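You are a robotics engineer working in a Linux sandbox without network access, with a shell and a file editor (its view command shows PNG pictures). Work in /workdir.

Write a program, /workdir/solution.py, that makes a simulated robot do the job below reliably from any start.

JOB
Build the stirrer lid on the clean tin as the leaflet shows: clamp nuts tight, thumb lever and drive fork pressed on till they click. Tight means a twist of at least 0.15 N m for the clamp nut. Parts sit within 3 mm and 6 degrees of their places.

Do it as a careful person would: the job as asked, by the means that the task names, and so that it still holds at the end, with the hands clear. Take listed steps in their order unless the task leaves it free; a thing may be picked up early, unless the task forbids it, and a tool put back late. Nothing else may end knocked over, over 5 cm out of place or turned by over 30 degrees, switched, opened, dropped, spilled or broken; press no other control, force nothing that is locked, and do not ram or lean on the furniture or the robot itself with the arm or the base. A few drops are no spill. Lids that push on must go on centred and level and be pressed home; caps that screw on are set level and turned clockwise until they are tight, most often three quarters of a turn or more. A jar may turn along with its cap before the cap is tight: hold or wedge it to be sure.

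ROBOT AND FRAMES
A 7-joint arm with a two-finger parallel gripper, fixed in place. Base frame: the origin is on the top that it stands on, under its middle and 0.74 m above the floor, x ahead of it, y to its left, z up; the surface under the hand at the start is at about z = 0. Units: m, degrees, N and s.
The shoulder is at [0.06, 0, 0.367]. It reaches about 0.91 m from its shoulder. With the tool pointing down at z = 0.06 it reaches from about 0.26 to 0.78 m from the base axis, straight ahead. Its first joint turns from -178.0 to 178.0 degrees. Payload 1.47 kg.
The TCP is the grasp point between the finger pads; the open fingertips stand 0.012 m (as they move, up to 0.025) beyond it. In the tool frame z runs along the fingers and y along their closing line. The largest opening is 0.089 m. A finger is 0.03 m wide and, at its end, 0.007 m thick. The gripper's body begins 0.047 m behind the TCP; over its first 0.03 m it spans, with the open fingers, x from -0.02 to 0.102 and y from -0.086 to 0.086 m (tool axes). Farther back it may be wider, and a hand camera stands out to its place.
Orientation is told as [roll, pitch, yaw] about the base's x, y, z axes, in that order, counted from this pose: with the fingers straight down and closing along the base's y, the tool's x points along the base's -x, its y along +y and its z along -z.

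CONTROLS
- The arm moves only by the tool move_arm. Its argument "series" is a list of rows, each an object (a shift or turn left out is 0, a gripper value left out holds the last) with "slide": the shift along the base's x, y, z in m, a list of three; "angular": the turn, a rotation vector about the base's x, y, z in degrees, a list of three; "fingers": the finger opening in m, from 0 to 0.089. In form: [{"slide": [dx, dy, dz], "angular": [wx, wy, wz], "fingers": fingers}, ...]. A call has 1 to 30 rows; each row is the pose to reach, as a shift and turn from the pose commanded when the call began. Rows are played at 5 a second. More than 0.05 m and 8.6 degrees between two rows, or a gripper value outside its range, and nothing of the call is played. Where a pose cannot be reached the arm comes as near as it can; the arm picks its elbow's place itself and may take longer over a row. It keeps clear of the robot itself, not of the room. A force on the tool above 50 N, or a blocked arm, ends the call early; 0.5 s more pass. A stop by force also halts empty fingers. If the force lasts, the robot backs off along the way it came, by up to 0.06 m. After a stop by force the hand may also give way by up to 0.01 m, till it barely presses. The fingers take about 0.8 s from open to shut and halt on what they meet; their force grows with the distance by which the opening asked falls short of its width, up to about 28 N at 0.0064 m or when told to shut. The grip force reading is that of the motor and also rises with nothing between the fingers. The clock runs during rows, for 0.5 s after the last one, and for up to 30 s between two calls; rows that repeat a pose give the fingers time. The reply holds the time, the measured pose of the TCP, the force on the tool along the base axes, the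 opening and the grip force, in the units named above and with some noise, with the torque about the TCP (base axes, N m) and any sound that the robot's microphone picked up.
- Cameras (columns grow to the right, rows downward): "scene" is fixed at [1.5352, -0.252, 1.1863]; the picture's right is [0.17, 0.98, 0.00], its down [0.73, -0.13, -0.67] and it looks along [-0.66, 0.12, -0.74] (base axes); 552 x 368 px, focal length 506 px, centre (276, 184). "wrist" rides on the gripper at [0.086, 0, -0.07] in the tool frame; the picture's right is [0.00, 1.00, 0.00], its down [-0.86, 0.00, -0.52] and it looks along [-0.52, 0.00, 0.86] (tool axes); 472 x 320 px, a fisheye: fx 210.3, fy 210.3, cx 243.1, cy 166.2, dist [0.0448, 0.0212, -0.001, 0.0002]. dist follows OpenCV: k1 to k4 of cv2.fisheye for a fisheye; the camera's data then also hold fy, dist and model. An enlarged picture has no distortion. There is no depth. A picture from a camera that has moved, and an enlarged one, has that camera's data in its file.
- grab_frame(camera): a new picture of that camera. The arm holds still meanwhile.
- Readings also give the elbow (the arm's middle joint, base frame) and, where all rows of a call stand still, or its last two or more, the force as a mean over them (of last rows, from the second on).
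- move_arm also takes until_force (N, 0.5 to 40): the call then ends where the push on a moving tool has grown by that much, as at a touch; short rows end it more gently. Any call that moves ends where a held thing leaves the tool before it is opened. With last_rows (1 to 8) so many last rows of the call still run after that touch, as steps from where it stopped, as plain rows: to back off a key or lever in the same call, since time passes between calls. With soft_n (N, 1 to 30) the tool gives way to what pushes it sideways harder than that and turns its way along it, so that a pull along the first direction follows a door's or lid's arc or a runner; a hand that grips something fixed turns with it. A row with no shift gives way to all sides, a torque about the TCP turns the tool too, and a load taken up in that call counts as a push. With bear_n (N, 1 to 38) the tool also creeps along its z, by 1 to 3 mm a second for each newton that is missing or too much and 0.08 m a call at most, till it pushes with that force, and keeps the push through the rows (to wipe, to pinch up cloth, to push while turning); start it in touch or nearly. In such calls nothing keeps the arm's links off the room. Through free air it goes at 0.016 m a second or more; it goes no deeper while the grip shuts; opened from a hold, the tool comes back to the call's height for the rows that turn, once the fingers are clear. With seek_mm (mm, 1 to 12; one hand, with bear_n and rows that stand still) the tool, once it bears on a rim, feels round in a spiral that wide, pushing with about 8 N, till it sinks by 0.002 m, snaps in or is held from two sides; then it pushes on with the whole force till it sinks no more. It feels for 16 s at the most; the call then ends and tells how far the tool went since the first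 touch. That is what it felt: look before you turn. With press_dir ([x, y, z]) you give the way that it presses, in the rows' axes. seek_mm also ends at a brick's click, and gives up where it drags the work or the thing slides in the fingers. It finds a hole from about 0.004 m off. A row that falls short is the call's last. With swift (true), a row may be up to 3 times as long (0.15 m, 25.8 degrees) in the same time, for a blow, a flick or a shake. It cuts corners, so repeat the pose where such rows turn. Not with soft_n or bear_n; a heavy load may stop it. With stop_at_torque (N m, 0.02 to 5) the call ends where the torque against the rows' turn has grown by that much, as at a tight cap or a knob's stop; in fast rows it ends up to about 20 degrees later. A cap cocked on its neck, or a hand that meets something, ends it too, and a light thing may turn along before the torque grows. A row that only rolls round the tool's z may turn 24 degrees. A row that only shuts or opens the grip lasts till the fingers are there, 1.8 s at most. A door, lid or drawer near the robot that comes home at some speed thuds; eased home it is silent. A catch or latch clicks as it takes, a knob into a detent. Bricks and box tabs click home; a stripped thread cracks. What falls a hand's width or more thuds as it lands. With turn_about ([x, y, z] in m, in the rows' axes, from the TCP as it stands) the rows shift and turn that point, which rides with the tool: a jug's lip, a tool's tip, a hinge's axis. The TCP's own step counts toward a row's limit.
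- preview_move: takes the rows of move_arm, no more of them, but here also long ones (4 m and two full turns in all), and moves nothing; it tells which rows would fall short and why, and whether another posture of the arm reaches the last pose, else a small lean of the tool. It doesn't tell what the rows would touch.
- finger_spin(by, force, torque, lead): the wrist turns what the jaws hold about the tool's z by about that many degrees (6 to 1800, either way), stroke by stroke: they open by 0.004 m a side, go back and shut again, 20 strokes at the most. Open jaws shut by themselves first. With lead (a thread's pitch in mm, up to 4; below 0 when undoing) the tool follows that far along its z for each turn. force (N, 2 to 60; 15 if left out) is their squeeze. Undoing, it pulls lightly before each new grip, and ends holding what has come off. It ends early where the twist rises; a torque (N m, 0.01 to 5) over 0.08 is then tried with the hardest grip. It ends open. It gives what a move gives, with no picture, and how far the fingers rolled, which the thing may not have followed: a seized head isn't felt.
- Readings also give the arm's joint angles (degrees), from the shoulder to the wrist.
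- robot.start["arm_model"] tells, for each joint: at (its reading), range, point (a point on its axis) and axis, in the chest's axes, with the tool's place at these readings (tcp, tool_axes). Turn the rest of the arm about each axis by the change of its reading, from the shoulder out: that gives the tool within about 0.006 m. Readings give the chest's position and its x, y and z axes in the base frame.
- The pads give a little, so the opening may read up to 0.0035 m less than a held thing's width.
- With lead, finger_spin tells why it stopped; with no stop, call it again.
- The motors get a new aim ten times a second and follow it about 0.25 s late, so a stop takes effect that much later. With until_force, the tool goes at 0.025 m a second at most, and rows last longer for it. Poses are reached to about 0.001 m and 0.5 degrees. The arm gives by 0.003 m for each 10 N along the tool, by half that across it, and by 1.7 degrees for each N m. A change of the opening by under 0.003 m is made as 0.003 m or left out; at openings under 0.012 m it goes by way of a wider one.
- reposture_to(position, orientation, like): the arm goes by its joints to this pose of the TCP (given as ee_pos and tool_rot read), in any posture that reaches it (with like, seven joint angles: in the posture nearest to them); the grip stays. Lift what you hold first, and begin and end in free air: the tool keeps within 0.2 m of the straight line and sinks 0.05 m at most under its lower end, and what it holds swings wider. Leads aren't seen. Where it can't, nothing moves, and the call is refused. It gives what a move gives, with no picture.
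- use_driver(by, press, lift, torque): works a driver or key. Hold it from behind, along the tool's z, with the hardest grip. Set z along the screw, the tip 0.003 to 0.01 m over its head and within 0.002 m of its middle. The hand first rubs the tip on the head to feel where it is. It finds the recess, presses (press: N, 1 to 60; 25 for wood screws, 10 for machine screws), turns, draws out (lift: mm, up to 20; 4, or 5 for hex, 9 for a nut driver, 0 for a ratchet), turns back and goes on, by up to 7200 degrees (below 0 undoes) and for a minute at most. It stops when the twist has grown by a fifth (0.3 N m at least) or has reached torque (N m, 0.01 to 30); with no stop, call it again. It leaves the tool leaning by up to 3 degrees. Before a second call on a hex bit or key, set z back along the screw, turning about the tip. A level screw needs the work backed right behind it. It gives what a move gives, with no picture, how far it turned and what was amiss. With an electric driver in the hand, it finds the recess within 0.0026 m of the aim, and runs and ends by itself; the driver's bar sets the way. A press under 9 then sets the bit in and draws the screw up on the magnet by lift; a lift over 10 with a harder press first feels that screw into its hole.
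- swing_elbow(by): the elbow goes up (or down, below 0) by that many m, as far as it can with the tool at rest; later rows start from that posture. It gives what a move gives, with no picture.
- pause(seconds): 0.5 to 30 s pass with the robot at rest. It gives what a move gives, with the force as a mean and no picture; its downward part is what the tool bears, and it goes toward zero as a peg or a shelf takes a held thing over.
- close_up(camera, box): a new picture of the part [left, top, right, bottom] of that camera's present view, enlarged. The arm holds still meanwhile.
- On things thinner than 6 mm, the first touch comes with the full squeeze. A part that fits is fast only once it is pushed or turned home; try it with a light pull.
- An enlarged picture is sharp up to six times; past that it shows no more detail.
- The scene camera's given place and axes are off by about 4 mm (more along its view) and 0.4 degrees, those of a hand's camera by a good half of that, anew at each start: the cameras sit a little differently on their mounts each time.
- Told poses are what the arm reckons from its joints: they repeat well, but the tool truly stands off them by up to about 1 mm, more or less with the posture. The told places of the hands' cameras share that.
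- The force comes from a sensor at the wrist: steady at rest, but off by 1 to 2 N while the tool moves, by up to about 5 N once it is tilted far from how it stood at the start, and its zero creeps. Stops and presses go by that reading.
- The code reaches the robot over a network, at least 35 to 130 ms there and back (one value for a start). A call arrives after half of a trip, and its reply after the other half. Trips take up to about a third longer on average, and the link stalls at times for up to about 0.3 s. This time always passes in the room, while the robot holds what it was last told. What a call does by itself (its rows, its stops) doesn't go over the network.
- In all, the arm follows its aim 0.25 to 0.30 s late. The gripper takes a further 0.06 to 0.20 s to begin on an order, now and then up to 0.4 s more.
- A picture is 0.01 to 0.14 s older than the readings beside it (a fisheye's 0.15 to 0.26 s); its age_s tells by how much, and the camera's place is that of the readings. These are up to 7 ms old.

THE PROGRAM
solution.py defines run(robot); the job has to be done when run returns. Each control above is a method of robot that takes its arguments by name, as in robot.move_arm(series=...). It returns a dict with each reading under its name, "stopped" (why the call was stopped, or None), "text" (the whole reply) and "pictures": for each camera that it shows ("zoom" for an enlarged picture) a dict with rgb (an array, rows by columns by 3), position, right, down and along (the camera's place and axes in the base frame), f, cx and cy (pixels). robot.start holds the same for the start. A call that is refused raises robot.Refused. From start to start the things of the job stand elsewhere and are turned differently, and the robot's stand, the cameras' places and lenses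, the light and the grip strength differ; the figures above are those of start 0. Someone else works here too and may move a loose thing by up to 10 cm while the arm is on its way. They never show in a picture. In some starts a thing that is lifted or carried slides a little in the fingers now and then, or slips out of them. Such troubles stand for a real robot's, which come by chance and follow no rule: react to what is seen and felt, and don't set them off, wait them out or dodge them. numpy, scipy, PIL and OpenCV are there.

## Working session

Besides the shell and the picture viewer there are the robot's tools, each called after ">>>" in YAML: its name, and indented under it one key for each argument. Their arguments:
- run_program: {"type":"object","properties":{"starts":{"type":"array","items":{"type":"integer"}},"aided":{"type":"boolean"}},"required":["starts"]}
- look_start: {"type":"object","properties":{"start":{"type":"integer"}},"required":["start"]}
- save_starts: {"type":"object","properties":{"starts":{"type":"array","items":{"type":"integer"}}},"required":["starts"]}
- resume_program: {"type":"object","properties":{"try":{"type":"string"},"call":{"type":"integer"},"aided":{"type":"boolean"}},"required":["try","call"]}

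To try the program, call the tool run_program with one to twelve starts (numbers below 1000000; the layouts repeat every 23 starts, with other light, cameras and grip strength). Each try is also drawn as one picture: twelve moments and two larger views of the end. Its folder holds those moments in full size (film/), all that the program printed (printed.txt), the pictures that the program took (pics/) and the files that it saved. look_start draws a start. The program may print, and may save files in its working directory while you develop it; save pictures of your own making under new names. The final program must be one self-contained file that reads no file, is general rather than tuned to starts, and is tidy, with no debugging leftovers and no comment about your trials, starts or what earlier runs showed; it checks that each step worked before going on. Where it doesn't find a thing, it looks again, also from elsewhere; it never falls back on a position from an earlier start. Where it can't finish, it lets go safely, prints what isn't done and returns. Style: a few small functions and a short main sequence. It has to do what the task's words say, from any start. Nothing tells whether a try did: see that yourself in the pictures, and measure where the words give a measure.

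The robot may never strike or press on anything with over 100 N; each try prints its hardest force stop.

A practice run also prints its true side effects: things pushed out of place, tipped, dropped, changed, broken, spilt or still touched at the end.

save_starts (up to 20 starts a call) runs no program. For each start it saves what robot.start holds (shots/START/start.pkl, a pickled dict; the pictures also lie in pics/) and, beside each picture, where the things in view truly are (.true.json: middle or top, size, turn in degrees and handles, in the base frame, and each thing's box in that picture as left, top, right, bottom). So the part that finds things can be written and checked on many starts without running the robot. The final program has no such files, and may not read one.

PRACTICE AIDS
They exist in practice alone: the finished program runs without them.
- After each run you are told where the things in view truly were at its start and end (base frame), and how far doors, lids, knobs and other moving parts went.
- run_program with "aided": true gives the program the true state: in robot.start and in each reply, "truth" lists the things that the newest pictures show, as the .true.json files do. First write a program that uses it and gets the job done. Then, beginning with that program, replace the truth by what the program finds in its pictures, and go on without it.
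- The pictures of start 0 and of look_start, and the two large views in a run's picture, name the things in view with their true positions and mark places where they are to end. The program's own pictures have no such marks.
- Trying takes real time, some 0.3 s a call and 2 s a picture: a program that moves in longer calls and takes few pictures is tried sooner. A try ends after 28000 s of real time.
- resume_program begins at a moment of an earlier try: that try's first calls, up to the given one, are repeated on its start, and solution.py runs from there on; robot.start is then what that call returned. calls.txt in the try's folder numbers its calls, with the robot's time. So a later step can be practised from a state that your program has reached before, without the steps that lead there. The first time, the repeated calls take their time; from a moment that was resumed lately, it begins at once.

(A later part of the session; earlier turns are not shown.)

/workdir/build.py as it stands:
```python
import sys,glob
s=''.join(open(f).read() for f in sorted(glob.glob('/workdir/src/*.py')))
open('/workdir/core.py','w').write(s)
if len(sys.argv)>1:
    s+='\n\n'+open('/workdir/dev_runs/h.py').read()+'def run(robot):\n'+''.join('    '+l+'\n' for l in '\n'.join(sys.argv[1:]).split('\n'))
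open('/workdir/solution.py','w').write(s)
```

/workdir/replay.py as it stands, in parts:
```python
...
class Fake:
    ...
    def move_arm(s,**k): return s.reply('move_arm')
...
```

```bash
cd /workdir && for s in 46 47 50 51 52 56; do echo == $s; grep -nE "SETBACK|passed its limit|blocked|REFUSED|SOUND.*(thud|crack)" runs/037_start$s/detail.txt | cut -c1-200; grep -E "height|felt" runs/037_start$s/detail.txt | awk '/height/{h=$3} /felt/{printf "%s %s>%s; ", $1, h, $3}'; echo; grep twists runs/037_start$s/detail.txt | cut -c1-90; done
```

```text
== 46
120:[131] SETBACK the lid lies otherwise than it seemed
343:[459] REFUSED reposture_to [368.9, 60.0, 410.2] [0.0, 46.1, -120.0] [-18.3, -48.8, -0.4, 154.0, 47.9, 71.3, -93.3] it found no way there; nothing moved
418:[572] REFUSED reposture_to [289.6, 264.6, 122.6] [-14.7, -0.9, 150.1] [55.6, 2.5, 1.5, 161.4, 47.9, 2.1, 39.5] it found no way there; nothing moved
430:[590] SETBACK the nut is not where it was
528:[748] REFUSED reposture_to [396.3, -283.0, 146.5] [22.9, 17.0, -154.0] [-52.5, 12.4, -0.6, 152.7, -45.1, -15.8, -29.0] it found no way there; nothing moved
750:[1099] SETBACK the spring lies otherwise than it seemed
[662] 3.4>-0.4; 
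[547] twists 8 [15.1, 19.1, 23.1]
[719] twists 8 [9.1, 13.1, 20.1, 22.1]
[839] twists 8 [17.4, 22.4, 27.4]
[1043] twists 8 [9.6, 12.6, 8.6, 21.6, 18.6, 24.6]
== 47
234:[274] STOP stopped in row 5: the force on the tool passed its limit at 50 N (the readings are from after the stop); the c
528:[714] SETBACK the clamp has turned under its nut
[188] 1.4>1.0; [650] 5.8>0.6; [1091] 5.5>0.6; [1263] 5.9>-1.9; 
[559] twists 8 [8.0, 17.0, 25.0, 25.0]
[705] twists 8 [14.8, 28.7, 20.8]
[745] twists 1 [16.0, 26.0, 20.0]
[895] twists 8 [6.6, 14.6, 17.6, 19.6, 20.6]
[1042] twists 8 [11.4, 18.4, 24.4, 26.4]
== 50
137:[182] SETBACK the seal is not where it was
482:[713] REFUSED reposture_to [365.2, -233.4, 87.8] [9.5, 17.8, -176.6] [-46.6, 17.5, -0.3, 159.0, -26.1, -16.9, -22.4] it found no way there; nothing moved
554:[827] REFUSED reposture_to [366.0, -190.3, 114.2] [-0.0, 26.2, -140.1] [-40.9, 8.4, 0.9, 150.1, 59.2, 30.2, -134.2] it found no way there; nothing moved
755:[1164] REFUSED reposture_to [697.5, -28.8, 143.2] [-30.6, -2.5, 93.3] [1.3, 35.5, -0.1, 111.1, 47.8, 4.4, 41.8] it found no way there; nothing moved
[1011] 2.3>-2.2; [1186] 7.5>-0.7; 
[551] twists 8 [20.4, 23.4]
[663] twists 8 [16.4, 30.4, 29.4]
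[802] twists 8 [21.6, 24.6]
[967] twists 8 [9.2, 16.2, 20.2, 23.2]
== 51
374:[495] SETBACK the nut slipped out of the hand
716:[1080] SETBACK the spring does not sit right
[652] 2.7>-0.5; [1059] 8.6>-1.6; 
[585] twists 8 [14.4, 20.4, 22.4]
[698] twists 8 [16.0, 19.0, 24.0, 21.0]
[811] twists 8 [17.8, 23.8, 18.8, 23.8]
[973] twists 8 [8.6, 9.6, 10.6, 17.6, 15.6, 17.6, 23.6, 21.6]
== 52
331:[414] REFUSED reposture_to [449.1, -107.4, 193.7] [27.5, 0.6, -172.3] [4.9, -1.1, -10.8, 145.6, -47.1, 37.9, 25.1] it found no way there; nothing moved
363:[459] REFUSED reposture_to [599.5, 107.5, 195.6] [0.2, 52.0, 160.2] [33.4, 32.4, 0.3, 127.0, 71.0, -42.4, -25.3] it found no way there; nothing moved
[168] 3.4>-0.9; [303] 21.8>-0.6; [436] 22.4>0.5; [974] 4.4>-0.8; [1058] 7.5>0.3; [1153] 9.6>-1.4; 
[550] twists 8 [1.6, 17.6, 17.6, 23.6, 20.6]
[661] twists 8 [11.4, 19.4, 23.4]
[772] twists 8 [10.6, 15.6, 23.6, 22.6]
[929] twists 8 [14.5, 21.5, 25.5]
== 56
210:[250] STOP stopped in row 7: the force on the tool passed its limit at 50 N (the readings are from after the stop); the c
510:[683] SETBACK the nut is not where it was
702:[1029] SETBACK the spring lies otherwise than it seemed
754:[1109] SETBACK the lever does not go in
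817:[1200] REFUSED reposture_to [345.7, -81.7, 189.9] [-0.0, 16.1, 152.5] [-15.8, -29.4, 0.1, 175.4, -10.1, 18.4, 20.9] it found no way there; nothing moved
[1015] 5.0>-0.3; [1108] 7.1>6.9; [1153] 7.6>-0.1; 
[532] twists 8 [14.6, 13.6, 20.6, 23.6]
[668] twists 8 [11.1, 14.1, 20.1, 19.1]
[834] twists 8 [9.4, 12.4, 10.4, 11.4, 18.4, 20.4, 26.4]
[972] twists 8 [6.1, 13.1, 18.1, 19.1, 25.1]
```

```bash
cd /workdir && sed -n 196,250p runs/037_start47/detail.txt | cut -c1-190; echo; sed -n 172,225p runs/037_start56/detail.txt | cut -c1-190
```

```text
[252]   grip 12.5 -> 12.0 0.0N f[0.1, 0.2, 0.5]
[255]   line 4 left[0.3, 0.1, 27.8] f[-0.1, 0.2, 1.6] w12.0 stopped in row 14: the force o 
[256]   line  left[0.1, 0.1, 1.9] f[-0.7, 0.4, 4.8] w12.0  
[256] push [0.3, 0.2, 24.7] [-0.8, -0.1, 4.2]
[257]   line  left[0.5, 0.1, 3.9] f[-1.9, 0.8, 8.2] w12.0  
[257] push [0.5, 0.1, 24.7] [-2.0, 0.3, 7.7]
[258]   line  left[1.1, -0.0, 5.9] f[-2.7, 0.9, 11.8] w12.0  
[258] push [0.8, -0.0, 24.7] [-2.8, 0.4, 11.2]
[259]   line  left[2.0, 0.2, 7.8] f[-3.5, 0.4, 15.2] w12.0  
[259] push [1.2, 0.3, 24.6] [-3.7, -0.1, 14.6]
[260]   line  left[2.4, 0.2, 9.0] f[-3.2, 1.4, 16.2] w12.0  
[260] push [1.0, 0.2, 23.8] [-3.3, 1.0, 15.7]
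[261]   line  left[2.6, 0.1, 8.8] f[-1.6, 0.9, 15.6] w12.0  
[261] push [0.6, 0.1, 21.6] [-1.7, 0.4, 15.1]
[262]   line  left[3.0, 0.1, 8.8] f[-1.4, 0.9, 15.7] w12.0  
[262] push [0.7, 0.2, 19.6] [-1.5, 0.4, 15.2]
[263]   line  left[3.3, 0.0, 8.8] f[-1.1, 0.8, 15.6] w12.0  
[263] push [0.6, 0.1, 17.6] [-1.2, 0.3, 15.0]
[264]   line  left[3.4, 0.0, 8.5] f[-0.9, 0.8, 15.6] w12.0  
[264] push [0.5, 0.1, 15.3] [-1.0, 0.3, 15.1]
[265]   line  left[3.6, 0.1, 9.5] f[0.4, -0.1, 15.3] w12.0  
[265] push [0.4, 0.2, 14.3] [0.3, -0.5, 14.8]
[266]   line  left[3.6, 0.1, 8.5] f[-0.8, 0.8, 15.5] w12.0  
[266] push [0.4, 0.1, 11.3] [-0.9, 0.4, 15.0]
[267]   line  left[3.7, 0.1, 9.6] f[0.5, 0.1, 15.3] w12.0  
[267] push [0.3, 0.1, 10.4] [0.4, -0.4, 14.8]
[268]   line  left[3.8, 0.2, 9.3] f[0.2, -0.2, 15.0] w12.0  
[268] push [0.3, 0.2, 8.1] [0.1, -0.7, 14.5]
[269]   line  left[3.7, -0.1, 9.0] f[0.5, 1.0, 14.9] w12.0  
[269] push [0.2, -0.3, 5.8] [0.4, 0.5, 14.4]
[270]   line  left[3.5, 0.2, 9.2] f[0.1, 0.1, 15.3] w12.0  
[270] push [0.0, 0.2, 4.0] [-0.0, -0.4, 14.8]
[271]   line  left[3.7, 0.1, 9.0] f[0.4, 1.0, 15.4] w12.0  
[271] push [0.2, -0.0, 1.8] [0.3, 0.5, 14.9]
[272]   line  left[3.8, 0.1, 9.8] f[-0.5, -0.2, 16.9] w12.0  
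[272] push [0.2, 0.1, 0.6] [-0.7, -0.6, 16.4]
[273]   line  left[4.0, 0.1, 11.6] f[-1.9, 1.1, 21.0] w12.4  
[273] push [0.3, -0.0, 0.4] [-2.1, 0.6, 20.4]
[274] STOP stopped in row 5: the force on the tool passed its limit at 50 N (the readings are from after the stop); the c
[274]   line  left[-0.5, -0.1, -0.6] f[-0.4, 0.1, 2.3] w12.0 stopped in row 5: the force on 
[275]   grip 18.5 -> 18.0 0.0N f[-0.2, 0.2, 1.3]
[276]   line  left[0.6, 0.0, -0.1] f[0.0, 0.2, 0.8] w18.0  
[277]   line  left[0.5, 0.3, 0.5] f[-0.0, 0.2, 0.7] w18.0  
[283]   lid [-0.4, -0.2, 0.0, 0.0, -0.0, -0.0] 0.67
[283] INSPECT seal [0.3, -0.5, 0.1] [1.4, -0.1, -0.0] 0.81
[283] WATCH sea(0.6 z0.1 s8)
[283] DONE 2 seal 605s [-0.6, 0.1, 0.1, 0.0, 0.0, -135.0]
[283] STEP 3 clamp
[283]   plan clamp [553.0, 230.9, 5.8] c0.5 w16 t-13/13 to[452.4, -8.8, 139.8] at[-2.1, 0.0, 29.2]
[283]   plan clamp [259.7, 372.9, 5.5] c0.5 w16 t-13/13 to[452.4, -8.8, 139.8] at[-2.1, 0.0, 29.2]
[283]   plan clamp [255.2, 229.9, 6.0] c0.7 w16 t-19/6 to[452.4, -8.8, 139.8] at[-1.2, 0.0, 29.4]
[283]   plan clamp [400.6, 125.5, 5.8] c0.7 w16 t-19/6 to[452.4, -8.8, 139.8] at[-4.2, 0.0, 29.4]
[284]   grip 24.0 -> 24.0 0.0N f[0.3, 0.1, 0.8]
[287]   fit clamp n1 s0.74 d[-0.7, 0.2, 0.3] r[0.0, 0.0, -0.1] at[552.2, 231.0, 6.1]
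[289]   fit clamp n2 s0.78 d[0.3, -0.0, 0.6] r[-0.0, -0.0, 0.1] at[552.6, 231.0, 6.7]

[226] push [0.0, -0.1, 24.4] [-1.2, -0.6, 10.1]
[227]   line  left[-0.4, 0.4, -0.9] f[0.2, 0.3, 1.3] w0.0  
[229]   grip 12.5 -> 12.1 0.0N f[0.3, 0.3, 0.0]
[232]   line 4 left[0.4, -0.2, 27.4] f[0.4, 0.2, 0.6] w12.1 stopped in row 14: the force o 
[233]   line  left[0.5, -0.2, 2.1] f[-0.7, 0.9, 4.5] w12.1  
[233] push [0.8, -0.4, 24.5] [-1.0, 0.5, 4.6]
[234]   line  left[0.7, -0.3, 4.0] f[-1.5, 1.4, 8.0] w12.1  
[234] push [0.7, -0.3, 24.4] [-1.8, 1.0, 8.1]
[235]   line  left[0.6, -0.2, 5.4] f[-2.0, 1.9, 10.8] w12.1  
[235] push [0.2, -0.0, 23.8] [-2.3, 1.4, 10.8]
[236]   line  left[1.0, -0.3, 5.7] f[-2.0, 1.6, 10.8] w12.1  
[236] push [0.4, -0.0, 22.1] [-2.3, 1.2, 10.9]
[237]   line  left[1.4, -0.7, 6.0] f[-2.1, 1.6, 11.0] w12.1  
[237] push [0.4, -0.3, 20.4] [-2.3, 1.2, 11.1]
[238]   line  left[1.5, -0.5, 5.8] f[-1.4, 0.4, 10.4] w12.1  
[238] push [0.2, 0.1, 18.2] [-1.7, 0.0, 10.5]
[239]   line  left[1.6, -0.9, 6.2] f[0.0, 0.5, 10.2] w12.1  
[239] push [0.0, -0.3, 16.6] [-0.2, 0.1, 10.2]
[240]   line  left[1.7, -0.9, 6.0] f[-0.0, 0.8, 10.1] w12.1  
[240] push [0.1, -0.2, 14.4] [-0.3, 0.4, 10.2]
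[241]   line  left[1.6, -1.1, 6.6] f[-0.2, 0.8, 10.2] w12.1  
[241] push [0.0, -0.3, 13.0] [-0.4, 0.4, 10.3]
[242]   line  left[1.8, -1.2, 5.5] f[-0.3, 0.8, 10.1] w12.1  
[242] push [0.1, -0.3, 9.9] [-0.6, 0.3, 10.1]
[243]   line  left[1.7, -1.5, 6.5] f[-0.1, 0.8, 9.9] w12.1  
[243] push [-0.1, -0.5, 8.9] [-0.4, 0.4, 10.0]
[244]   line  left[1.8, -1.5, 6.2] f[0.1, 0.7, 9.8] w12.1  
[244] push [0.0, -0.3, 6.6] [-0.2, 0.3, 9.9]
[245]   line  left[1.9, -1.5, 6.2] f[0.2, 0.8, 9.8] w12.1  
[245] push [0.1, -0.2, 4.6] [-0.1, 0.3, 9.8]
[246]   line  left[1.8, -1.6, 6.5] f[0.6, -0.5, 9.8] w12.1  
[246] push [-0.1, -0.2, 2.9] [0.3, -0.9, 9.9]
[247]   line  left[1.7, -1.6, 6.3] f[0.1, 0.6, 10.0] w12.1  
[247] push [-0.1, -0.3, 0.7] [-0.2, 0.1, 10.0]
[248]   line  left[1.8, -1.6, 7.9] f[-1.0, 0.3, 13.8] w12.1  
[248] push [0.0, -0.2, 0.3] [-1.3, -0.2, 13.9]
[249]   line  left[2.1, -1.7, 9.9] f[-3.0, 1.4, 18.1] w12.1  
[249] push [0.1, -0.2, 0.3] [-3.2, 0.9, 18.2]
[250] STOP stopped in row 7: the force on the tool passed its limit at 50 N (the readings are from after the stop); the c
[250]   line  left[-0.5, -0.4, -0.6] f[0.1, 0.8, 1.3] w12.1 stopped in row 7: the force on 
[251]   grip 18.5 -> 18.9 0.1N f[0.2, 0.6, 0.5]
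[252]   line  left[-0.1, 0.9, 0.4] f[0.3, 0.4, 0.4] w18.9  
[259]   lid [-0.1, 0.0, -0.1, 0.0, -0.0, 0.1] 0.67
[259] INSPECT seal [0.7, 0.3, -0.2] [0.8, 1.2, -0.0] 0.82
[259] WATCH sea(0.8 z-0.2 s8)
[259] DONE 2 seal 537s [0.7, 0.3, -0.2, 0.0, 0.0, -0.0]
[259] STEP 3 clamp
[259]   plan clamp [411.5, -487.3, 6.5] c1.4 w16 t6/-19 to[468.7, -203.6, 140.2] at[2.9, 0.0, 29.9]
[259]   plan clamp [484.5, -356.7, 6.5] c2.3 w16 t-7/-32 to[468.7, -203.6, 140.2] at[-4.6, 0.0, 31.1]
[259]   plan clamp [470.7, -519.3, 6.1] c0.6 w16 t19/-6 to[468.7, -203.6, 140.2] at[1.2, 0.0, 29.4]
[259]   plan clamp [399.0, -362.0, 5.9] c1.6 w16 t-19/6 to[468.7, -203.6, 140.2] at[-1.2, 0.0, 29.4]
[260]   grip 24.0 -> 23.9 0.0N f[-0.2, 0.3, 0.3]
[264]   fit clamp n1 s0.80 d[-0.9, 0.1, 0.2] r[0.0, 0.0, -0.3] at[469.7, -519.2, 6.3]
[266]   fit clamp n2 s0.83 d[-0.1, 0.1, 0.3] r[-0.0, 0.0, 0.0] at[469.6, -519.1, 6.6]
```

```bash
cd /workdir && grep -H "passed its limit" runs/0[123]*/detail.txt | cut -c1-130; echo; sed -n 271,276p runs/037_start47/log.txt | cut -c1-420; echo; sed -n 248,252p runs/037_start56/log.txt | cut -c1-420
```

```text
runs/022_start0/detail.txt:[258] STOP stopped in row 1: the force on the tool passed its limit at 50 N (the readings are from afte
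runs/022_start0/detail.txt:[258] SETBACK the arm stopped: stopped in row 1: the force on the tool passed its limit at 50 N (the re
runs/022_start0/detail.txt:[410] STOP the force on the tool passed its limit at 76 N (the readings are from after the stop); the c
runs/022_start0/detail.txt:[411] SETBACK the arm stopped: the force on the tool passed its limit at 76 N (the readings are from af
runs/023_start3/detail.txt:[161] STOP stopped in row 2: the force on the tool passed its limit at 50 N (the readings are from afte
runs/023_start3/detail.txt:[247] STOP stopped in row 3: the force on the tool passed its limit at 50 N (the readings are from afte
runs/026_start9/detail.txt:[141] STOP stopped in row 5: the force on the tool passed its limit at 50 N (the readings are from afte
runs/026_start9/detail.txt:[142] SETBACK the arm stopped: stopped in row 5: the force on the tool passed its limit at 50 N (the re
runs/031_start31/detail.txt:[342] STOP stopped in row 2: the force on the tool passed its limit at 257 N (the readings are from af
runs/032_start31/detail.txt:[311] STOP stopped in row 2: the force on the tool passed its limit at 50 N (the readings are from aft
runs/037_start47/detail.txt:[274] STOP stopped in row 5: the force on the tool passed its limit at 50 N (the readings are from aft
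runs/037_start56/detail.txt:[250] STOP stopped in row 7: the force on the tool passed its limit at 50 N (the readings are from aft

271 move_arm {} rows=5 t=391.3 ee_pos=[495.3, 0.2, 198.2] tool_rot=[-0.6, 0.6, 136.7] ft_force=[0.6, 0.9, 15.4] mean force=[0.45, 1.0, 15.45] ft_torque=[-0.02, 0.01, 0.01] width=12.0 gripper_force=0.2
272 move_arm {} rows=5 t=392.9 ee_pos=[495.3, 0.3, 197.0] tool_rot=[-0.5, 0.6, 136.7] ft_force=[-0.6, -0.1, 16.8] mean force=[-0.54, -0.16, 16.91] ft_torque=[-0.06, 0.01, 0.01] width=12.0 gripper_force=0.3
273 move_arm {} rows=5 t=394.5 ee_pos=[495.4, 0.2, 196.8] tool_rot=[-0.6, 0.7, 136.7] ft_force=[-2.2, 1.1, 21.1] mean force=[-1.94, 1.12, 20.96] ft_torque=[-0.03, 0.03, 0.01] width=12.4 gripper_force=0.7
274 move_arm {} rows=11 t=396.0 ee_pos=[494.9, 0.1, 197.2] tool_rot=[-0.2, 0.3, 136.7] ft_force=[-0.4, 0.1, 2.3] ft_torque=[-0.04, 0.02, 0.01] width=12.0 gripper_force=0.2 STOP stopped in row 5: the force on the tool passed its limit at 50 N (the readings are from after the stop); the commanded pose is now the measured one
275 move_arm {} rows=1 t=397.0 ee_pos=[494.9, 0.1, 197.0] tool_rot=[-0.2, 0.3, 136.7] ft_force=[-0.1, 0.1, 0.8] mean force=[-0.19, 0.17, 1.28] ft_torque=[-0.02, -0.02, 0.01] width=18.0 gripper_force=0.0
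276 move_arm {} rows=4 t=398.4 ee_pos=[495.5, 0.1, 242.1] tool_rot=[-0.2, 0.3, 136.7] ft_force=[0.1, 0.3, 0.6] mean force=[0.0, 0.23, 0.85] ft_torque=[-0.04, 0.01, 0.02] width=18.0 gripper_force=0.1

248 move_arm {} rows=5 t=337.8 ee_pos=[425.4, -211.4, 197.1] tool_rot=[-0.1, 0.5, 134.9] ft_force=[-1.0, 0.3, 13.7] mean force=[-1.01, 0.26, 13.82] ft_torque=[-0.08, 0.13, 0.0] width=12.1 gripper_force=0.1
249 move_arm {} rows=5 t=339.4 ee_pos=[425.5, -211.4, 197.1] tool_rot=[-0.1, 0.5, 134.9] ft_force=[-2.9, 1.3, 18.3] mean force=[-2.95, 1.36, 18.1] ft_torque=[-0.07, 0.19, -0.01] width=12.1 gripper_force=0.3
250 move_arm {} rows=10 t=341.4 ee_pos=[425.0, -211.8, 197.5] tool_rot=[-0.1, 0.4, 134.9] ft_force=[0.1, 0.8, 1.3] ft_torque=[-0.03, 0.02, -0.01] width=12.1 gripper_force=0.1 STOP stopped in row 7: the force on the tool passed its limit at 50 N (the readings are from after the stop); the commanded pose is now the measured one
251 move_arm {} rows=1 t=342.8 ee_pos=[426.0, -211.4, 197.4] tool_rot=[-0.1, 0.4, 134.9] ft_force=[0.2, 0.5, 0.2] mean force=[0.15, 0.58, 0.49] ft_torque=[-0.05, 0.03, -0.01] width=18.9 gripper_force=0.1
252 move_arm {} rows=4 t=344.2 ee_pos=[424.9, -210.9, 242.9] tool_rot=[-0.1, 0.4, 134.9] ft_force=[0.4, 0.3, 0.0] mean force=[0.31, 0.45, 0.36] ft_torque=[-0.02, 0.06, -0.02] width=18.9 gripper_force=0.1
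```

```bash
cd /workdir && sed -n 245,248p runs/023_start3/log.txt | cut -c1-330; sed -n 272,274p runs/037_start47/calls.txt; python3 build.py "
r = robot.start
print(r['ee_pos'], r['ft_force'], r['width'])
d = np.array([4.0, 0.1, 12.6]) / 1000
r = robot.move_arm(series=[{'slide': list(d * k / 9)} for k in [*range(1, 10), 9, 9]])
print(r['text'][:700])
"
```

```text
245 move_arm {} rows=5 t=326.2 ee_pos=[530.8, -106.5, 196.8] tool_rot=[-0.2, 0.7, 134.8] ft_force=[-0.2, -0.4, 12.9] mean force=[-0.21, -0.44, 12.95] ft_torque=[-0.09, -0.03, 0.02] width=11.9 gripper_force=0.2
246 move_arm {} rows=5 t=327.8 ee_pos=[530.8, -106.5, 196.8] tool_rot=[-0.2, 0.6, 134.9] ft_force=[-2.3, 1.0, 17.4] mean force=[-2.67, 1.14, 17.59] ft_torque=[-0.04, 0.07, -0.02] width=12.2 gripper_force=0.4
247 move_arm {} rows=3 t=328.7 ee_pos=[530.0, -106.2, 197.4] tool_rot=[0.0, 0.0, 134.9] ft_force=[0.7, 0.4, -0.3] mean force=[-13.54, 5.58, 45.98] ft_torque=[-0.05, 0.1, 0.0] width=11.9 gripper_force=0.0 STOP stopped in row 3: the force on the tool passed its limit at 50 N (the readings are from after the stop); the commanded po
248 move_arm {} rows=1 t=329.7 ee_pos=[530.1, -106.2, 197.4] tool_rot=[0.0, 0.0, 134.9] ft_force=[0.7, 0.5, -0.2] mean force=[0.72, 0.52, -0.16] ft_torque=[-0.07, 0.11, 0.0] width=18.7 gripper_force=0.2
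272 392.9 s move_arm
273 394.5 s move_arm
274 396.0 s move_arm
```

>>> resume_program:
  try: "037_start47"
  call: 273

```text
start 47: the program ran to its end; ended at 396 s after 1 calls; force stops 1, the hardest at 50 N; side effects: wt seal is still touched; picture: runs/038_start47/film.png
truly, at the start (base frame, m): stirrer paddle middle [0.242, 0.106, 0.092], turned 38.0 degrees; stirrer lid middle [0.7, 0.004, 0.027], turned 128.0 degrees; shaft seal middle [0.521, -0.186, 0.007], turned -35.0 degrees; rim clamp middle [0.553, 0.232, 0.007], turned 169.0 degrees; rim clamp middle [0.259, 0.373, 0.007], turned -69.0 degrees; rim clamp middle [0.255, 0.23, 0.007], turned 116.0 degrees; rim clamp middle [0.4, 0.126, 0.007], turned -130.0 degrees; pouring slide middle [0.407, -0.089, 0.012], turned -30.0 degrees; clamp nut middle [0.323, 0.153, 0.011], turned 103.0 degrees; clamp nut middle [0.337, 0.016, 0.011], turned -19.0 degrees; clamp nut middle [0.291, 0.408, 0.011], turned 152.0 degrees; clamp nut middle [0.483, 0.157, 0.011], turned 142.0 degrees; thumb lever middle [0.713, -0.244, 0.006], turned 65.0 degrees; drive fork middle [0.744, -0.323, 0.008], turned 19.0 degrees; leaflet middle [0.46, -0.379, 0.133], turned 135.0 degrees
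truly, at the end (base frame, m): stirrer paddle middle [0.496, 0.0, 0.104], turned -45.0 degrees; stirrer lid middle [0.477, 0.019, 0.152], turned 137.0 degrees; shaft seal middle [0.497, 0.0, 0.165], turned -47.0 degrees; rim clamp middle [0.553, 0.232, 0.007], turned 169.0 degrees; rim clamp middle [0.259, 0.373, 0.007], turned -69.0 degrees; rim clamp middle [0.255, 0.23, 0.007], turned 116.0 degrees; rim clamp middle [0.4, 0.126, 0.007], turned -130.0 degrees; pouring slide middle [0.407, -0.089, 0.012], turned -30.0 degrees; clamp nut middle [0.323, 0.153, 0.011], turned 103.0 degrees; clamp nut middle [0.6, -0.142, 0.011], turned -110.0 degrees; clamp nut middle [0.291, 0.408, 0.011], turned 152.0 degrees; clamp nut middle [0.483, 0.157, 0.011], turned 142.0 degrees; thumb lever middle [0.713, -0.244, 0.006], turned 65.0 degrees; drive fork middle [0.744, -0.323, 0.008], turned 19.0 degrees; clamp rest middle [0.389, 0.29, 0.006], turned 135.0 degrees; leaflet middle [0.46, -0.379, 0.133], turned 135.0 degrees
[0.4955, 0.0001, 0.1968] [-2.2, 1.1, 21.1] 0.0124
t: 396.0
ee_pos: [0.495, -0.0, 0.1972]
tool_rot: [-0.2, 0.3, 136.7]
ft_force: [-0.5, 0.0, 2.0]
ft_torque: [-0.03, 0.0, 0.01]
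width: 0.012
gripper_force: 0.5
joint angles: [-5.9, 4.8, 6.0, 134.9, -0.8, 40.0, 43.9]
elbow: [0.137, -0.0029, 0.655]
joints allow a turn about the tool's z of: [130.0, -220.0]
chest position: [0.0, 0.0001, 0.367]
chest axes: [[1.0, 0.0, 0.0], [0.0, 1.0, 0.0], [0.0, 0.0, 1.0]]
stops so far: 1, the hardest at 50 N
stopped in row 5: the force on the tool passed its limit at 50 N (the readings are from after the stop); the commanded pose is now the measured one
```

```bash
cd /workdir && cat > solution.py <<'EOF'
def run(robot):
    def show(r): print(r['t'], r['ee_pos'], r['tool_rot'], r['ft_force'], r.get('mean force'), r['width'], r['gripper_force'], (r['stopped'] or '')[:70])
    for k in range(10):
        show(robot.move_arm(series=[{'slide': [0.00044, 0, 0.0014]}]))
EOF
```

```text
(no output)
```

>>> resume_program:
  try: "037_start47"
  call: 273

```text
start 47: the program ran to its end; ended at 403 s after 10 calls; force stops 0; side effects: none; picture: runs/039_start47/film.png
truly, at the start (base frame, m): stirrer paddle middle [0.242, 0.106, 0.092], turned 38.0 degrees; stirrer lid middle [0.7, 0.004, 0.027], turned 128.0 degrees; shaft seal middle [0.521, -0.186, 0.007], turned -35.0 degrees; rim clamp middle [0.553, 0.232, 0.007], turned 169.0 degrees; rim clamp middle [0.259, 0.373, 0.007], turned -69.0 degrees; rim clamp middle [0.255, 0.23, 0.007], turned 116.0 degrees; rim clamp middle [0.4, 0.126, 0.007], turned -130.0 degrees; pouring slide middle [0.407, -0.089, 0.012], turned -30.0 degrees; clamp nut middle [0.323, 0.153, 0.011], turned 103.0 degrees; clamp nut middle [0.337, 0.016, 0.011], turned -19.0 degrees; clamp nut middle [0.291, 0.408, 0.011], turned 152.0 degrees; clamp nut middle [0.483, 0.157, 0.011], turned 142.0 degrees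; thumb lever middle [0.713, -0.244, 0.006], turned 65.0 degrees; drive fork middle [0.744, -0.323, 0.008], turned 19.0 degrees; leaflet middle [0.46, -0.379, 0.133], turned 135.0 degrees
truly, at the end (base frame, m): stirrer paddle middle [0.496, 0.0, 0.104], turned -44.0 degrees; stirrer lid middle [0.477, 0.019, 0.152], turned 137.0 degrees; shaft seal middle [0.496, 0.0, 0.165], turned -47.0 degrees; rim clamp middle [0.553, 0.232, 0.007], turned 169.0 degrees; rim clamp middle [0.259, 0.373, 0.007], turned -69.0 degrees; rim clamp middle [0.255, 0.23, 0.007], turned 116.0 degrees; rim clamp middle [0.4, 0.126, 0.007], turned -130.0 degrees; pouring slide middle [0.407, -0.089, 0.012], turned -30.0 degrees; clamp nut middle [0.323, 0.153, 0.011], turned 103.0 degrees; clamp nut middle [0.6, -0.142, 0.011], turned -110.0 degrees; clamp nut middle [0.291, 0.408, 0.011], turned 152.0 degrees; clamp nut middle [0.483, 0.157, 0.011], turned 142.0 degrees; thumb lever middle [0.713, -0.244, 0.006], turned 65.0 degrees; drive fork middle [0.744, -0.323, 0.008], turned 19.0 degrees; clamp rest middle [0.389, 0.29, 0.006], turned 135.0 degrees; leaflet middle [0.46, -0.379, 0.133], turned 135.0 degrees
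395.3 [0.4956, 0.0002, 0.1968] [-0.4, 0.6, 136.7] [-0.9, -0.2, 17.6] None 0.012 0.7 
396.1 [0.4956, 0.0002, 0.1968] [-0.4, 0.5, 136.7] [-1.6, 0.6, 16.7] None 0.012 0.1 
396.9 [0.4957, 0.0002, 0.197] [-0.4, 0.5, 136.7] [-0.5, 0.6, 14.7] None 0.012 0.2 
397.7 [0.4956, 0.0002, 0.197] [-0.4, 0.5, 136.7] [1.6, 0.6, 10.2] None 0.012 0.2 
398.5 [0.4957, 0.0001, 0.197] [-0.3, 0.3, 136.8] [1.3, 1.4, 9.1] None 0.012 0.7 
399.3 [0.4951, -0.0, 0.1971] [-0.2, 0.3, 136.7] [1.7, 0.6, 6.3] None 0.012 0.7 
400.2 [0.4949, -0.0003, 0.1973] [-0.2, 0.2, 136.7] [1.4, 0.6, 4.2] None 0.012 0.1 
401.0 [0.4945, 0.0002, 0.1975] [-0.1, 0.1, 136.7] [1.1, 0.1, 3.5] None 0.012 0.6 
402.0 [0.4944, -0.0004, 0.1975] [0.0, 0.0, 136.7] [0.6, 0.5, 2.0] None 0.012 0.3 
402.8 [0.4941, -0.0002, 0.1992] [0.0, 0.0, 136.7] [0.2, 0.2, 0.7] None 0.012 0.1
```

```bash
cd /workdir && cat > solution.py <<'EOF'
import numpy as np
def run(robot):
    def show(tag, r): print(tag, r['t'], r['ee_pos'], r['ft_force'], r.get('mean force'), r['width'], (r['stopped'] or '')[:70]); return r
    def rows(d, shares): return [{'slide': list(np.array(d) * s / 1000)} for s in shares]
    def load():
        r = robot.move_arm(series=rows((0, 0, 3), [1]))
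        p = np.array(r['ee_pos']) * 1000
        robot.move_arm(series=rows(np.array([495.3, 0.2, 199]) - p, [1, 1, 1]))
        for k in range(7): r = robot.move_arm(series=rows((-0.55, 0, -2), [.5, 1, 1, 1]))
        show('  loaded', r)
    d = (4, 0.1, 12.6)
    show('3 of 9 rows', robot.move_arm(series=rows(d, [1/9, 2/9, 3/9])))
    show('3 more', robot.move_arm(series=rows(d, [1/9, 2/9, 3/9])))
    show('3 more', robot.move_arm(series=rows(d, [1/9, 2/9, 3/9])))
    load(); show('as before', robot.move_arm(series=rows(d, [k / 9 for k in [*range(1, 10), 9, 9]])))
    load(); show('vertical', robot.move_arm(series=rows((0, 0, 12.6), [k / 9 for k in [*range(1, 10), 9, 9]])))
    load(); show('one row', robot.move_arm(series=rows(d, [1])))
    load(); show('one row and still', robot.move_arm(series=rows(d, [1, 1, 1])))
    load(); show('three rows and still', robot.move_arm(series=rows(d, [1/3, 2/3, 1, 1, 1])))
    load(); show('until', robot.move_arm(series=rows(d, [k / 9 for k in [*range(1, 10), 9, 9]]), until_force=5))
    load(); show('as before', robot.move_arm(series=rows(d, [k / 9 for k in [*range(1, 10), 9, 9]])))
EOF
```

```text
(no output)
```

>>> resume_program:
  try: "037_start47"
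  call: 273

```text
start 47: the program ran to its end; ended at 494 s after 73 calls; force stops 1, the hardest at 50 N; side effects: wt seal is still touched; picture: runs/040_start47/film.png
truly, at the start (base frame, m): stirrer paddle middle [0.242, 0.106, 0.092], turned 38.0 degrees; stirrer lid middle [0.7, 0.004, 0.027], turned 128.0 degrees; shaft seal middle [0.521, -0.186, 0.007], turned -35.0 degrees; rim clamp middle [0.553, 0.232, 0.007], turned 169.0 degrees; rim clamp middle [0.259, 0.373, 0.007], turned -69.0 degrees; rim clamp middle [0.255, 0.23, 0.007], turned 116.0 degrees; rim clamp middle [0.4, 0.126, 0.007], turned -130.0 degrees; pouring slide middle [0.407, -0.089, 0.012], turned -30.0 degrees; clamp nut middle [0.323, 0.153, 0.011], turned 103.0 degrees; clamp nut middle [0.337, 0.016, 0.011], turned -19.0 degrees; clamp nut middle [0.291, 0.408, 0.011], turned 152.0 degrees; clamp nut middle [0.483, 0.157, 0.011], turned 142.0 degrees; thumb lever middle [0.713, -0.244, 0.006], turned 65.0 degrees; drive fork middle [0.744, -0.323, 0.008], turned 19.0 degrees; leaflet middle [0.46, -0.379, 0.133], turned 135.0 degrees
truly, at the end (base frame, m): stirrer paddle middle [0.494, 0.0, 0.104], turned -43.0 degrees; stirrer lid middle [0.476, 0.019, 0.152], turned 135.0 degrees; shaft seal middle [0.495, 0.0, 0.165], turned -45.0 degrees; rim clamp middle [0.553, 0.232, 0.007], turned 169.0 degrees; rim clamp middle [0.259, 0.373, 0.007], turned -69.0 degrees; rim clamp middle [0.255, 0.23, 0.007], turned 116.0 degrees; rim clamp middle [0.4, 0.126, 0.007], turned -130.0 degrees; pouring slide middle [0.407, -0.089, 0.012], turned -30.0 degrees; lever spring middle [0.537, 0.109, 0.009], turned -141.0 degrees; clamp nut middle [0.323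, 0.153, 0.011], turned 103.0 degrees; clamp nut middle [0.6, -0.142, 0.011], turned -110.0 degrees; clamp nut middle [0.291, 0.408, 0.011], turned 152.0 degrees; clamp nut middle [0.483, 0.157, 0.011], turned 142.0 degrees; thumb lever middle [0.713, -0.244, 0.006], turned 65.0 degrees; drive fork middle [0.744, -0.323, 0.008], turned 19.0 degrees; clamp rest middle [0.389, 0.29, 0.006], turned 135.0 degrees
3 of 9 rows 395.7 [0.4957, 0.0002, 0.197] [-0.5, 0.4, 14.6] None 0.012 
3 more 396.9 [0.4957, 0.0002, 0.1971] [1.2, -0.1, 7.7] None 0.012 
3 more 398.1 [0.495, -0.0001, 0.1973] [0.4, 0.3, 1.6] None 0.012 
  loaded 409.9 [0.4953, 0.0007, 0.1969] [-4.8, 0.6, 20.6] [-4.82, 0.67, 20.47] 0.0124 
as before 412.6 [0.4955, 0.0005, 0.198] [0.2, 0.4, 0.8] [0.07, 0.33, 0.75] 0.012 
  loaded 424.4 [0.4954, 0.0007, 0.1967] [-5.1, 1.2, 22.6] [-5.19, 1.14, 22.65] 0.0124 
vertical 427.2 [0.4919, 0.0001, 0.198] [1.5, 0.6, 3.2] [1.53, 0.55, 3.19] 0.012 
  loaded 439.0 [0.4945, 0.0007, 0.1969] [-4.2, 0.7, 20.4] [-4.13, 0.78, 20.27] 0.012 
one row 439.8 [0.4939, 0.0004, 0.1978] [0.2, 0.0, 0.6] None 0.012 
  loaded 451.5 [0.4947, 0.0002, 0.1969] [-4.6, 0.3, 22.4] [-4.51, 0.39, 22.51] 0.0124 
one row and still 452.7 [0.4943, 0.0002, 0.1974] [0.4, 0.1, 1.4] [0.57, -0.02, 1.98] 0.012 
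  loaded 464.4 [0.4954, 0.0003, 0.1969] [-4.4, 0.5, 20.2] [-4.14, 0.32, 19.8] 0.0124 
three rows and still 466.0 [0.4955, 0.0002, 0.198] [0.1, -0.1, 0.7] [0.04, -0.06, 0.74] 0.012 
  loaded 477.8 [0.4952, 0.0009, 0.1968] [-4.4, 0.1, 22.5] [-4.37, 0.04, 22.49] 0.0124 
until 479.1 [0.4943, 0.001, 0.1972] [-0.5, 0.0, 1.8] None 0.012 stopped in row 4: the force on the tool passed its limit at 50 N (the 
  loaded 490.9 [0.4952, 0.0008, 0.1969] [-4.4, 0.3, 22.7] [-4.41, 0.34, 22.86] 0.012 
as before 493.7 [0.4953, 0.001, 0.1972] [0.5, 0.2, 1.1] [0.39, 0.11, 1.67] 0.012
```

```bash
cd /workdir && cat runs/040_start47/printed.txt
```

```text
3 of 9 rows 395.7 [0.4957, 0.0002, 0.197] [-0.5, 0.4, 14.6] None 0.012 
3 more 396.9 [0.4957, 0.0002, 0.1971] [1.2, -0.1, 7.7] None 0.012 
3 more 398.1 [0.495, -0.0001, 0.1973] [0.4, 0.3, 1.6] None 0.012 
  loaded 409.9 [0.4953, 0.0007, 0.1969] [-4.8, 0.6, 20.6] [-4.82, 0.67, 20.47] 0.0124 
as before 412.6 [0.4955, 0.0005, 0.198] [0.2, 0.4, 0.8] [0.07, 0.33, 0.75] 0.012 
  loaded 424.4 [0.4954, 0.0007, 0.1967] [-5.1, 1.2, 22.6] [-5.19, 1.14, 22.65] 0.0124 
vertical 427.2 [0.4919, 0.0001, 0.198] [1.5, 0.6, 3.2] [1.53, 0.55, 3.19] 0.012 
  loaded 439.0 [0.4945, 0.0007, 0.1969] [-4.2, 0.7, 20.4] [-4.13, 0.78, 20.27] 0.012 
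one row 439.8 [0.4939, 0.0004, 0.1978] [0.2, 0.0, 0.6] None 0.012 
  loaded 451.5 [0.4947, 0.0002, 0.1969] [-4.6, 0.3, 22.4] [-4.51, 0.39, 22.51] 0.0124 
one row and still 452.7 [0.4943, 0.0002, 0.1974] [0.4, 0.1, 1.4] [0.57, -0.02, 1.98] 0.012 
  loaded 464.4 [0.4954, 0.0003, 0.1969] [-4.4, 0.5, 20.2] [-4.14, 0.32, 19.8] 0.0124 
three rows and still 466.0 [0.4955, 0.0002, 0.198] [0.1, -0.1, 0.7] [0.04, -0.06, 0.74] 0.012 
  loaded 477.8 [0.4952, 0.0009, 0.1968] [-4.4, 0.1, 22.5] [-4.37, 0.04, 22.49] 0.0124 
until 479.1 [0.4943, 0.001, 0.1972] [-0.5, 0.0, 1.8] None 0.012 stopped in row 4: the force on the tool passed its limit at 50 N (the 
  loaded 490.9 [0.4952, 0.0008, 0.1969] [-4.4, 0.3, 22.7] [-4.41, 0.34, 22.86] 0.012 
as before 493.7 [0.4953, 0.001, 0.1972] [0.5, 0.2, 1.1] [0.39, 0.11, 1.67] 0.012 
```

```bash
cd /workdir && cat > solution.py <<'EOF'
import numpy as np
def run(robot):
    def rows(d, shares): return [{'slide': list(np.array(d) * s / 1000)} for s in shares]
    def move(tag, series, **k):
        r = robot.move_arm(series=series, **k)
        if r['stopped']: print('   STOP', tag, r['t'], r['stopped'][:75], r['ft_force'], r.get('mean force'))
        return r
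    def load(k):
        r = move('up', rows((0, 0, 3), [1]))
        p = np.array(r['ee_pos']) * 1000
        move('over', rows(np.array([495.3 + 0.3 * np.sin(k), 0.2 + 0.3 * np.cos(2 * k), 199]) - p, [1, 1, 1]))
        move('load', rows((-0.55 * 5, 0, -10), [.2, .4, .6, .8, 1, 1]))
        for k in range(2): r = move('load', rows((-0.55, 0, -2), [.5, 1, 1, 1]))
        return r
    d = (4, 0.1, 12.6)
    move('first', rows(d, [1, 1, 1]))
    for k in range(20):
        for tag, shares in [('slow', [k / 9 for k in [*range(1, 10), 9, 9]]), ('quick', [1, 1, 1])]:
            a = load(k); r = move(tag, rows(d, shares))
            if k % 5 == 0: print(k, tag, a['ft_force'], a['width'], r['ft_force'], r['ee_pos'])
EOF
```

```text
(no output)
```

>>> resume_program:
  try: "037_start47"
  call: 273

```text
start 47: the program ran to its end; ended at 739 s after 241 calls; force stops 0; side effects: wt seal is still touched; picture: runs/041_start47/film.png
truly, at the start (base frame, m): stirrer paddle middle [0.242, 0.106, 0.092], turned 38.0 degrees; stirrer lid middle [0.7, 0.004, 0.027], turned 128.0 degrees; shaft seal middle [0.521, -0.186, 0.007], turned -35.0 degrees; rim clamp middle [0.553, 0.232, 0.007], turned 169.0 degrees; rim clamp middle [0.259, 0.373, 0.007], turned -69.0 degrees; rim clamp middle [0.255, 0.23, 0.007], turned 116.0 degrees; rim clamp middle [0.4, 0.126, 0.007], turned -130.0 degrees; pouring slide middle [0.407, -0.089, 0.012], turned -30.0 degrees; clamp nut middle [0.323, 0.153, 0.011], turned 103.0 degrees; clamp nut middle [0.337, 0.016, 0.011], turned -19.0 degrees; clamp nut middle [0.291, 0.408, 0.011], turned 152.0 degrees; clamp nut middle [0.483, 0.157, 0.011], turned 142.0 degrees; thumb lever middle [0.713, -0.244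, 0.006], turned 65.0 degrees; drive fork middle [0.744, -0.323, 0.008], turned 19.0 degrees; leaflet middle [0.46, -0.379, 0.133], turned 135.0 degrees
truly, at the end (base frame, m): stirrer paddle middle [0.497, 0.0, 0.104], turned -45.0 degrees; stirrer lid middle [0.477, 0.018, 0.152], turned 137.0 degrees; shaft seal middle [0.498, 0.0, 0.165], turned -46.0 degrees; rim clamp middle [0.553, 0.232, 0.007], turned 169.0 degrees; rim clamp middle [0.259, 0.373, 0.007], turned -69.0 degrees; rim clamp middle [0.255, 0.23, 0.007], turned 116.0 degrees; rim clamp middle [0.4, 0.126, 0.007], turned -130.0 degrees; pouring slide middle [0.407, -0.089, 0.012], turned -30.0 degrees; lever spring middle [0.537, 0.109, 0.009], turned -141.0 degrees; clamp nut middle [0.323, 0.153, 0.011], turned 103.0 degrees; clamp nut middle [0.6, -0.142, 0.011], turned -110.0 degrees; clamp nut middle [0.291, 0.408, 0.011], turned 152.0 degrees; clamp nut middle [0.483, 0.157, 0.011], turned 142.0 degrees; thumb lever middle [0.713, -0.244, 0.006], turned 65.0 degrees; drive fork middle [0.744, -0.323, 0.008], turned 19.0 degrees; clamp rest middle [0.389, 0.29, 0.006], turned 135.0 degrees
0 slow [-5.3, 0.8, 22.3] 0.0124 [0.4, 0.3, 1.0] [0.4951, 0.0006, 0.1971]
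0 quick [-5.3, 0.7, 22.7] 0.0124 [0.3, 0.1, 0.8] [0.4955, 0.0007, 0.1977]
5 slow [-6.2, 0.4, 22.3] 0.0128 [-0.2, -0.1, 0.9] [0.4947, -0.0003, 0.1972]
5 quick [-6.0, 0.7, 22.2] 0.0128 [0.0, -0.1, 1.0] [0.4946, 0.0003, 0.1972]
10 slow [-6.2, 0.4, 21.8] 0.0128 [-0.1, -0.1, 0.8] [0.4948, 0.0004, 0.1971]
10 quick [-6.3, 0.3, 22.2] 0.0128 [-0.2, -0.2, 0.3] [0.496, 0.0002, 0.1976]
15 slow [-6.1, 0.7, 22.2] 0.0128 [-0.1, 0.2, 1.0] [0.4957, 0.0, 0.1971]
15 quick [-5.0, 0.5, 20.0] 0.0128 [-0.1, 0.0, 0.8] [0.4958, 0.0001, 0.1983]
```

```bash
cd /workdir && grep -n "^\[24[5-8]\]" runs/023_start3/detail.txt | cut -c1-160; cat > solution.py <<'EOF'
import numpy as np
def run(robot):
    def show(tag, r): print(tag, r['t'], r['ee_pos'], r['tool_rot'], r['ft_force'], r.get('mean force'), r['width'], r['joint angles'], (r['stopped'] or '')[:70]); return r
    def rows(d, shares): return [{'slide': list(np.array(d) * s / 1000)} for s in shares]
    show('start', robot.start)
    d = (4, 0.1, 12.6)
    show('4 and still', robot.move_arm(series=rows(d, [1/9, 2/9, 3/9, 4/9, 4/9, 4/9])))
    show('rest', robot.move_arm(series=rows(d, [1/9, 2/9, 3/9, 4/9, 5/9, 5/9, 5/9])))
EOF
```

```text
177:[245]   line  left[2.4, -0.7, 8.8] f[-0.2, -0.4, 13.0] w11.9  
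178:[245] push [0.2, 0.1, 0.5] [-0.2, -1.0, 13.2]
179:[246]   line  left[2.5, -0.6, 10.8] f[-2.7, 1.1, 17.6] w12.2  
180:[246] push [0.2, 0.1, 0.5] [-2.7, 0.6, 17.8]
181:[247] STOP stopped in row 3: the force on the tool passed its limit at 50 N (the readings are from after the stop); the c
182:[247]   line  left[-0.8, 0.3, -0.4] f[-13.5, 5.6, 46.0] w11.9 stopped in row 3: the force on 
183:[248]   grip 18.5 -> 18.7 0.2N f[0.7, 0.5, -0.2]
```

>>> resume_program:
  try: "037_start47"
  call: 273

```text
start 47: the program ran to its end; ended at 398 s after 2 calls; force stops 1, the hardest at 50 N; side effects: none; picture: runs/042_start47/film.png
truly, at the start (base frame, m): stirrer paddle middle [0.242, 0.106, 0.092], turned 38.0 degrees; stirrer lid middle [0.7, 0.004, 0.027], turned 128.0 degrees; shaft seal middle [0.521, -0.186, 0.007], turned -35.0 degrees; rim clamp middle [0.553, 0.232, 0.007], turned 169.0 degrees; rim clamp middle [0.259, 0.373, 0.007], turned -69.0 degrees; rim clamp middle [0.255, 0.23, 0.007], turned 116.0 degrees; rim clamp middle [0.4, 0.126, 0.007], turned -130.0 degrees; pouring slide middle [0.407, -0.089, 0.012], turned -30.0 degrees; clamp nut middle [0.323, 0.153, 0.011], turned 103.0 degrees; clamp nut middle [0.337, 0.016, 0.011], turned -19.0 degrees; clamp nut middle [0.291, 0.408, 0.011], turned 152.0 degrees; clamp nut middle [0.483, 0.157, 0.011], turned 142.0 degrees; thumb lever middle [0.713, -0.244, 0.006], turned 65.0 degrees; drive fork middle [0.744, -0.323, 0.008], turned 19.0 degrees; leaflet middle [0.46, -0.379, 0.133], turned 135.0 degrees
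truly, at the end (base frame, m): stirrer paddle middle [0.496, 0.0, 0.104], turned -45.0 degrees; stirrer lid middle [0.477, 0.019, 0.152], turned 137.0 degrees; shaft seal middle [0.497, 0.0, 0.165], turned -47.0 degrees; rim clamp middle [0.553, 0.232, 0.007], turned 169.0 degrees; rim clamp middle [0.259, 0.373, 0.007], turned -69.0 degrees; rim clamp middle [0.255, 0.23, 0.007], turned 116.0 degrees; rim clamp middle [0.4, 0.126, 0.007], turned -130.0 degrees; pouring slide middle [0.407, -0.089, 0.012], turned -30.0 degrees; lever spring middle [0.537, 0.109, 0.009], turned -141.0 degrees; clamp nut middle [0.323, 0.153, 0.011], turned 103.0 degrees; clamp nut middle [0.6, -0.142, 0.011], turned -110.0 degrees; clamp nut middle [0.291, 0.408, 0.011], turned 152.0 degrees; clamp nut middle [0.483, 0.157, 0.011], turned 142.0 degrees; thumb lever middle [0.713, -0.244, 0.006], turned 65.0 degrees; drive fork middle [0.744, -0.323, 0.008], turned 19.0 degrees; clamp rest middle [0.389, 0.29, 0.006], turned 135.0 degrees
start 394.5 [0.4955, 0.0001, 0.1968] [-0.6, 0.7, 136.7] [-2.2, 1.1, 21.1] [-1.94, 1.12, 20.96] 0.0124 [-6.0, 4.7, 6.0, 135.3, -0.8, 39.2, 43.9] 
4 and still 396.0 [0.495, -0.0, 0.1972] [-0.2, 0.3, 136.7] [-0.5, 0.0, 2.0] None 0.012 [-5.9, 4.8, 6.0, 134.9, -0.8, 40.0, 43.9] stopped in row 5: the force on the tool passed its limit at 50 N (the 
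rest 398.0 [0.4975, -0.0002, 0.2041] [-0.3, 0.4, 136.7] [-0.1, 0.1, 0.5] [-0.02, 0.12, 0.59] 0.012 [-5.9, 4.4, 6.0, 134.1, -0.8, 41.1, 43.8]
```

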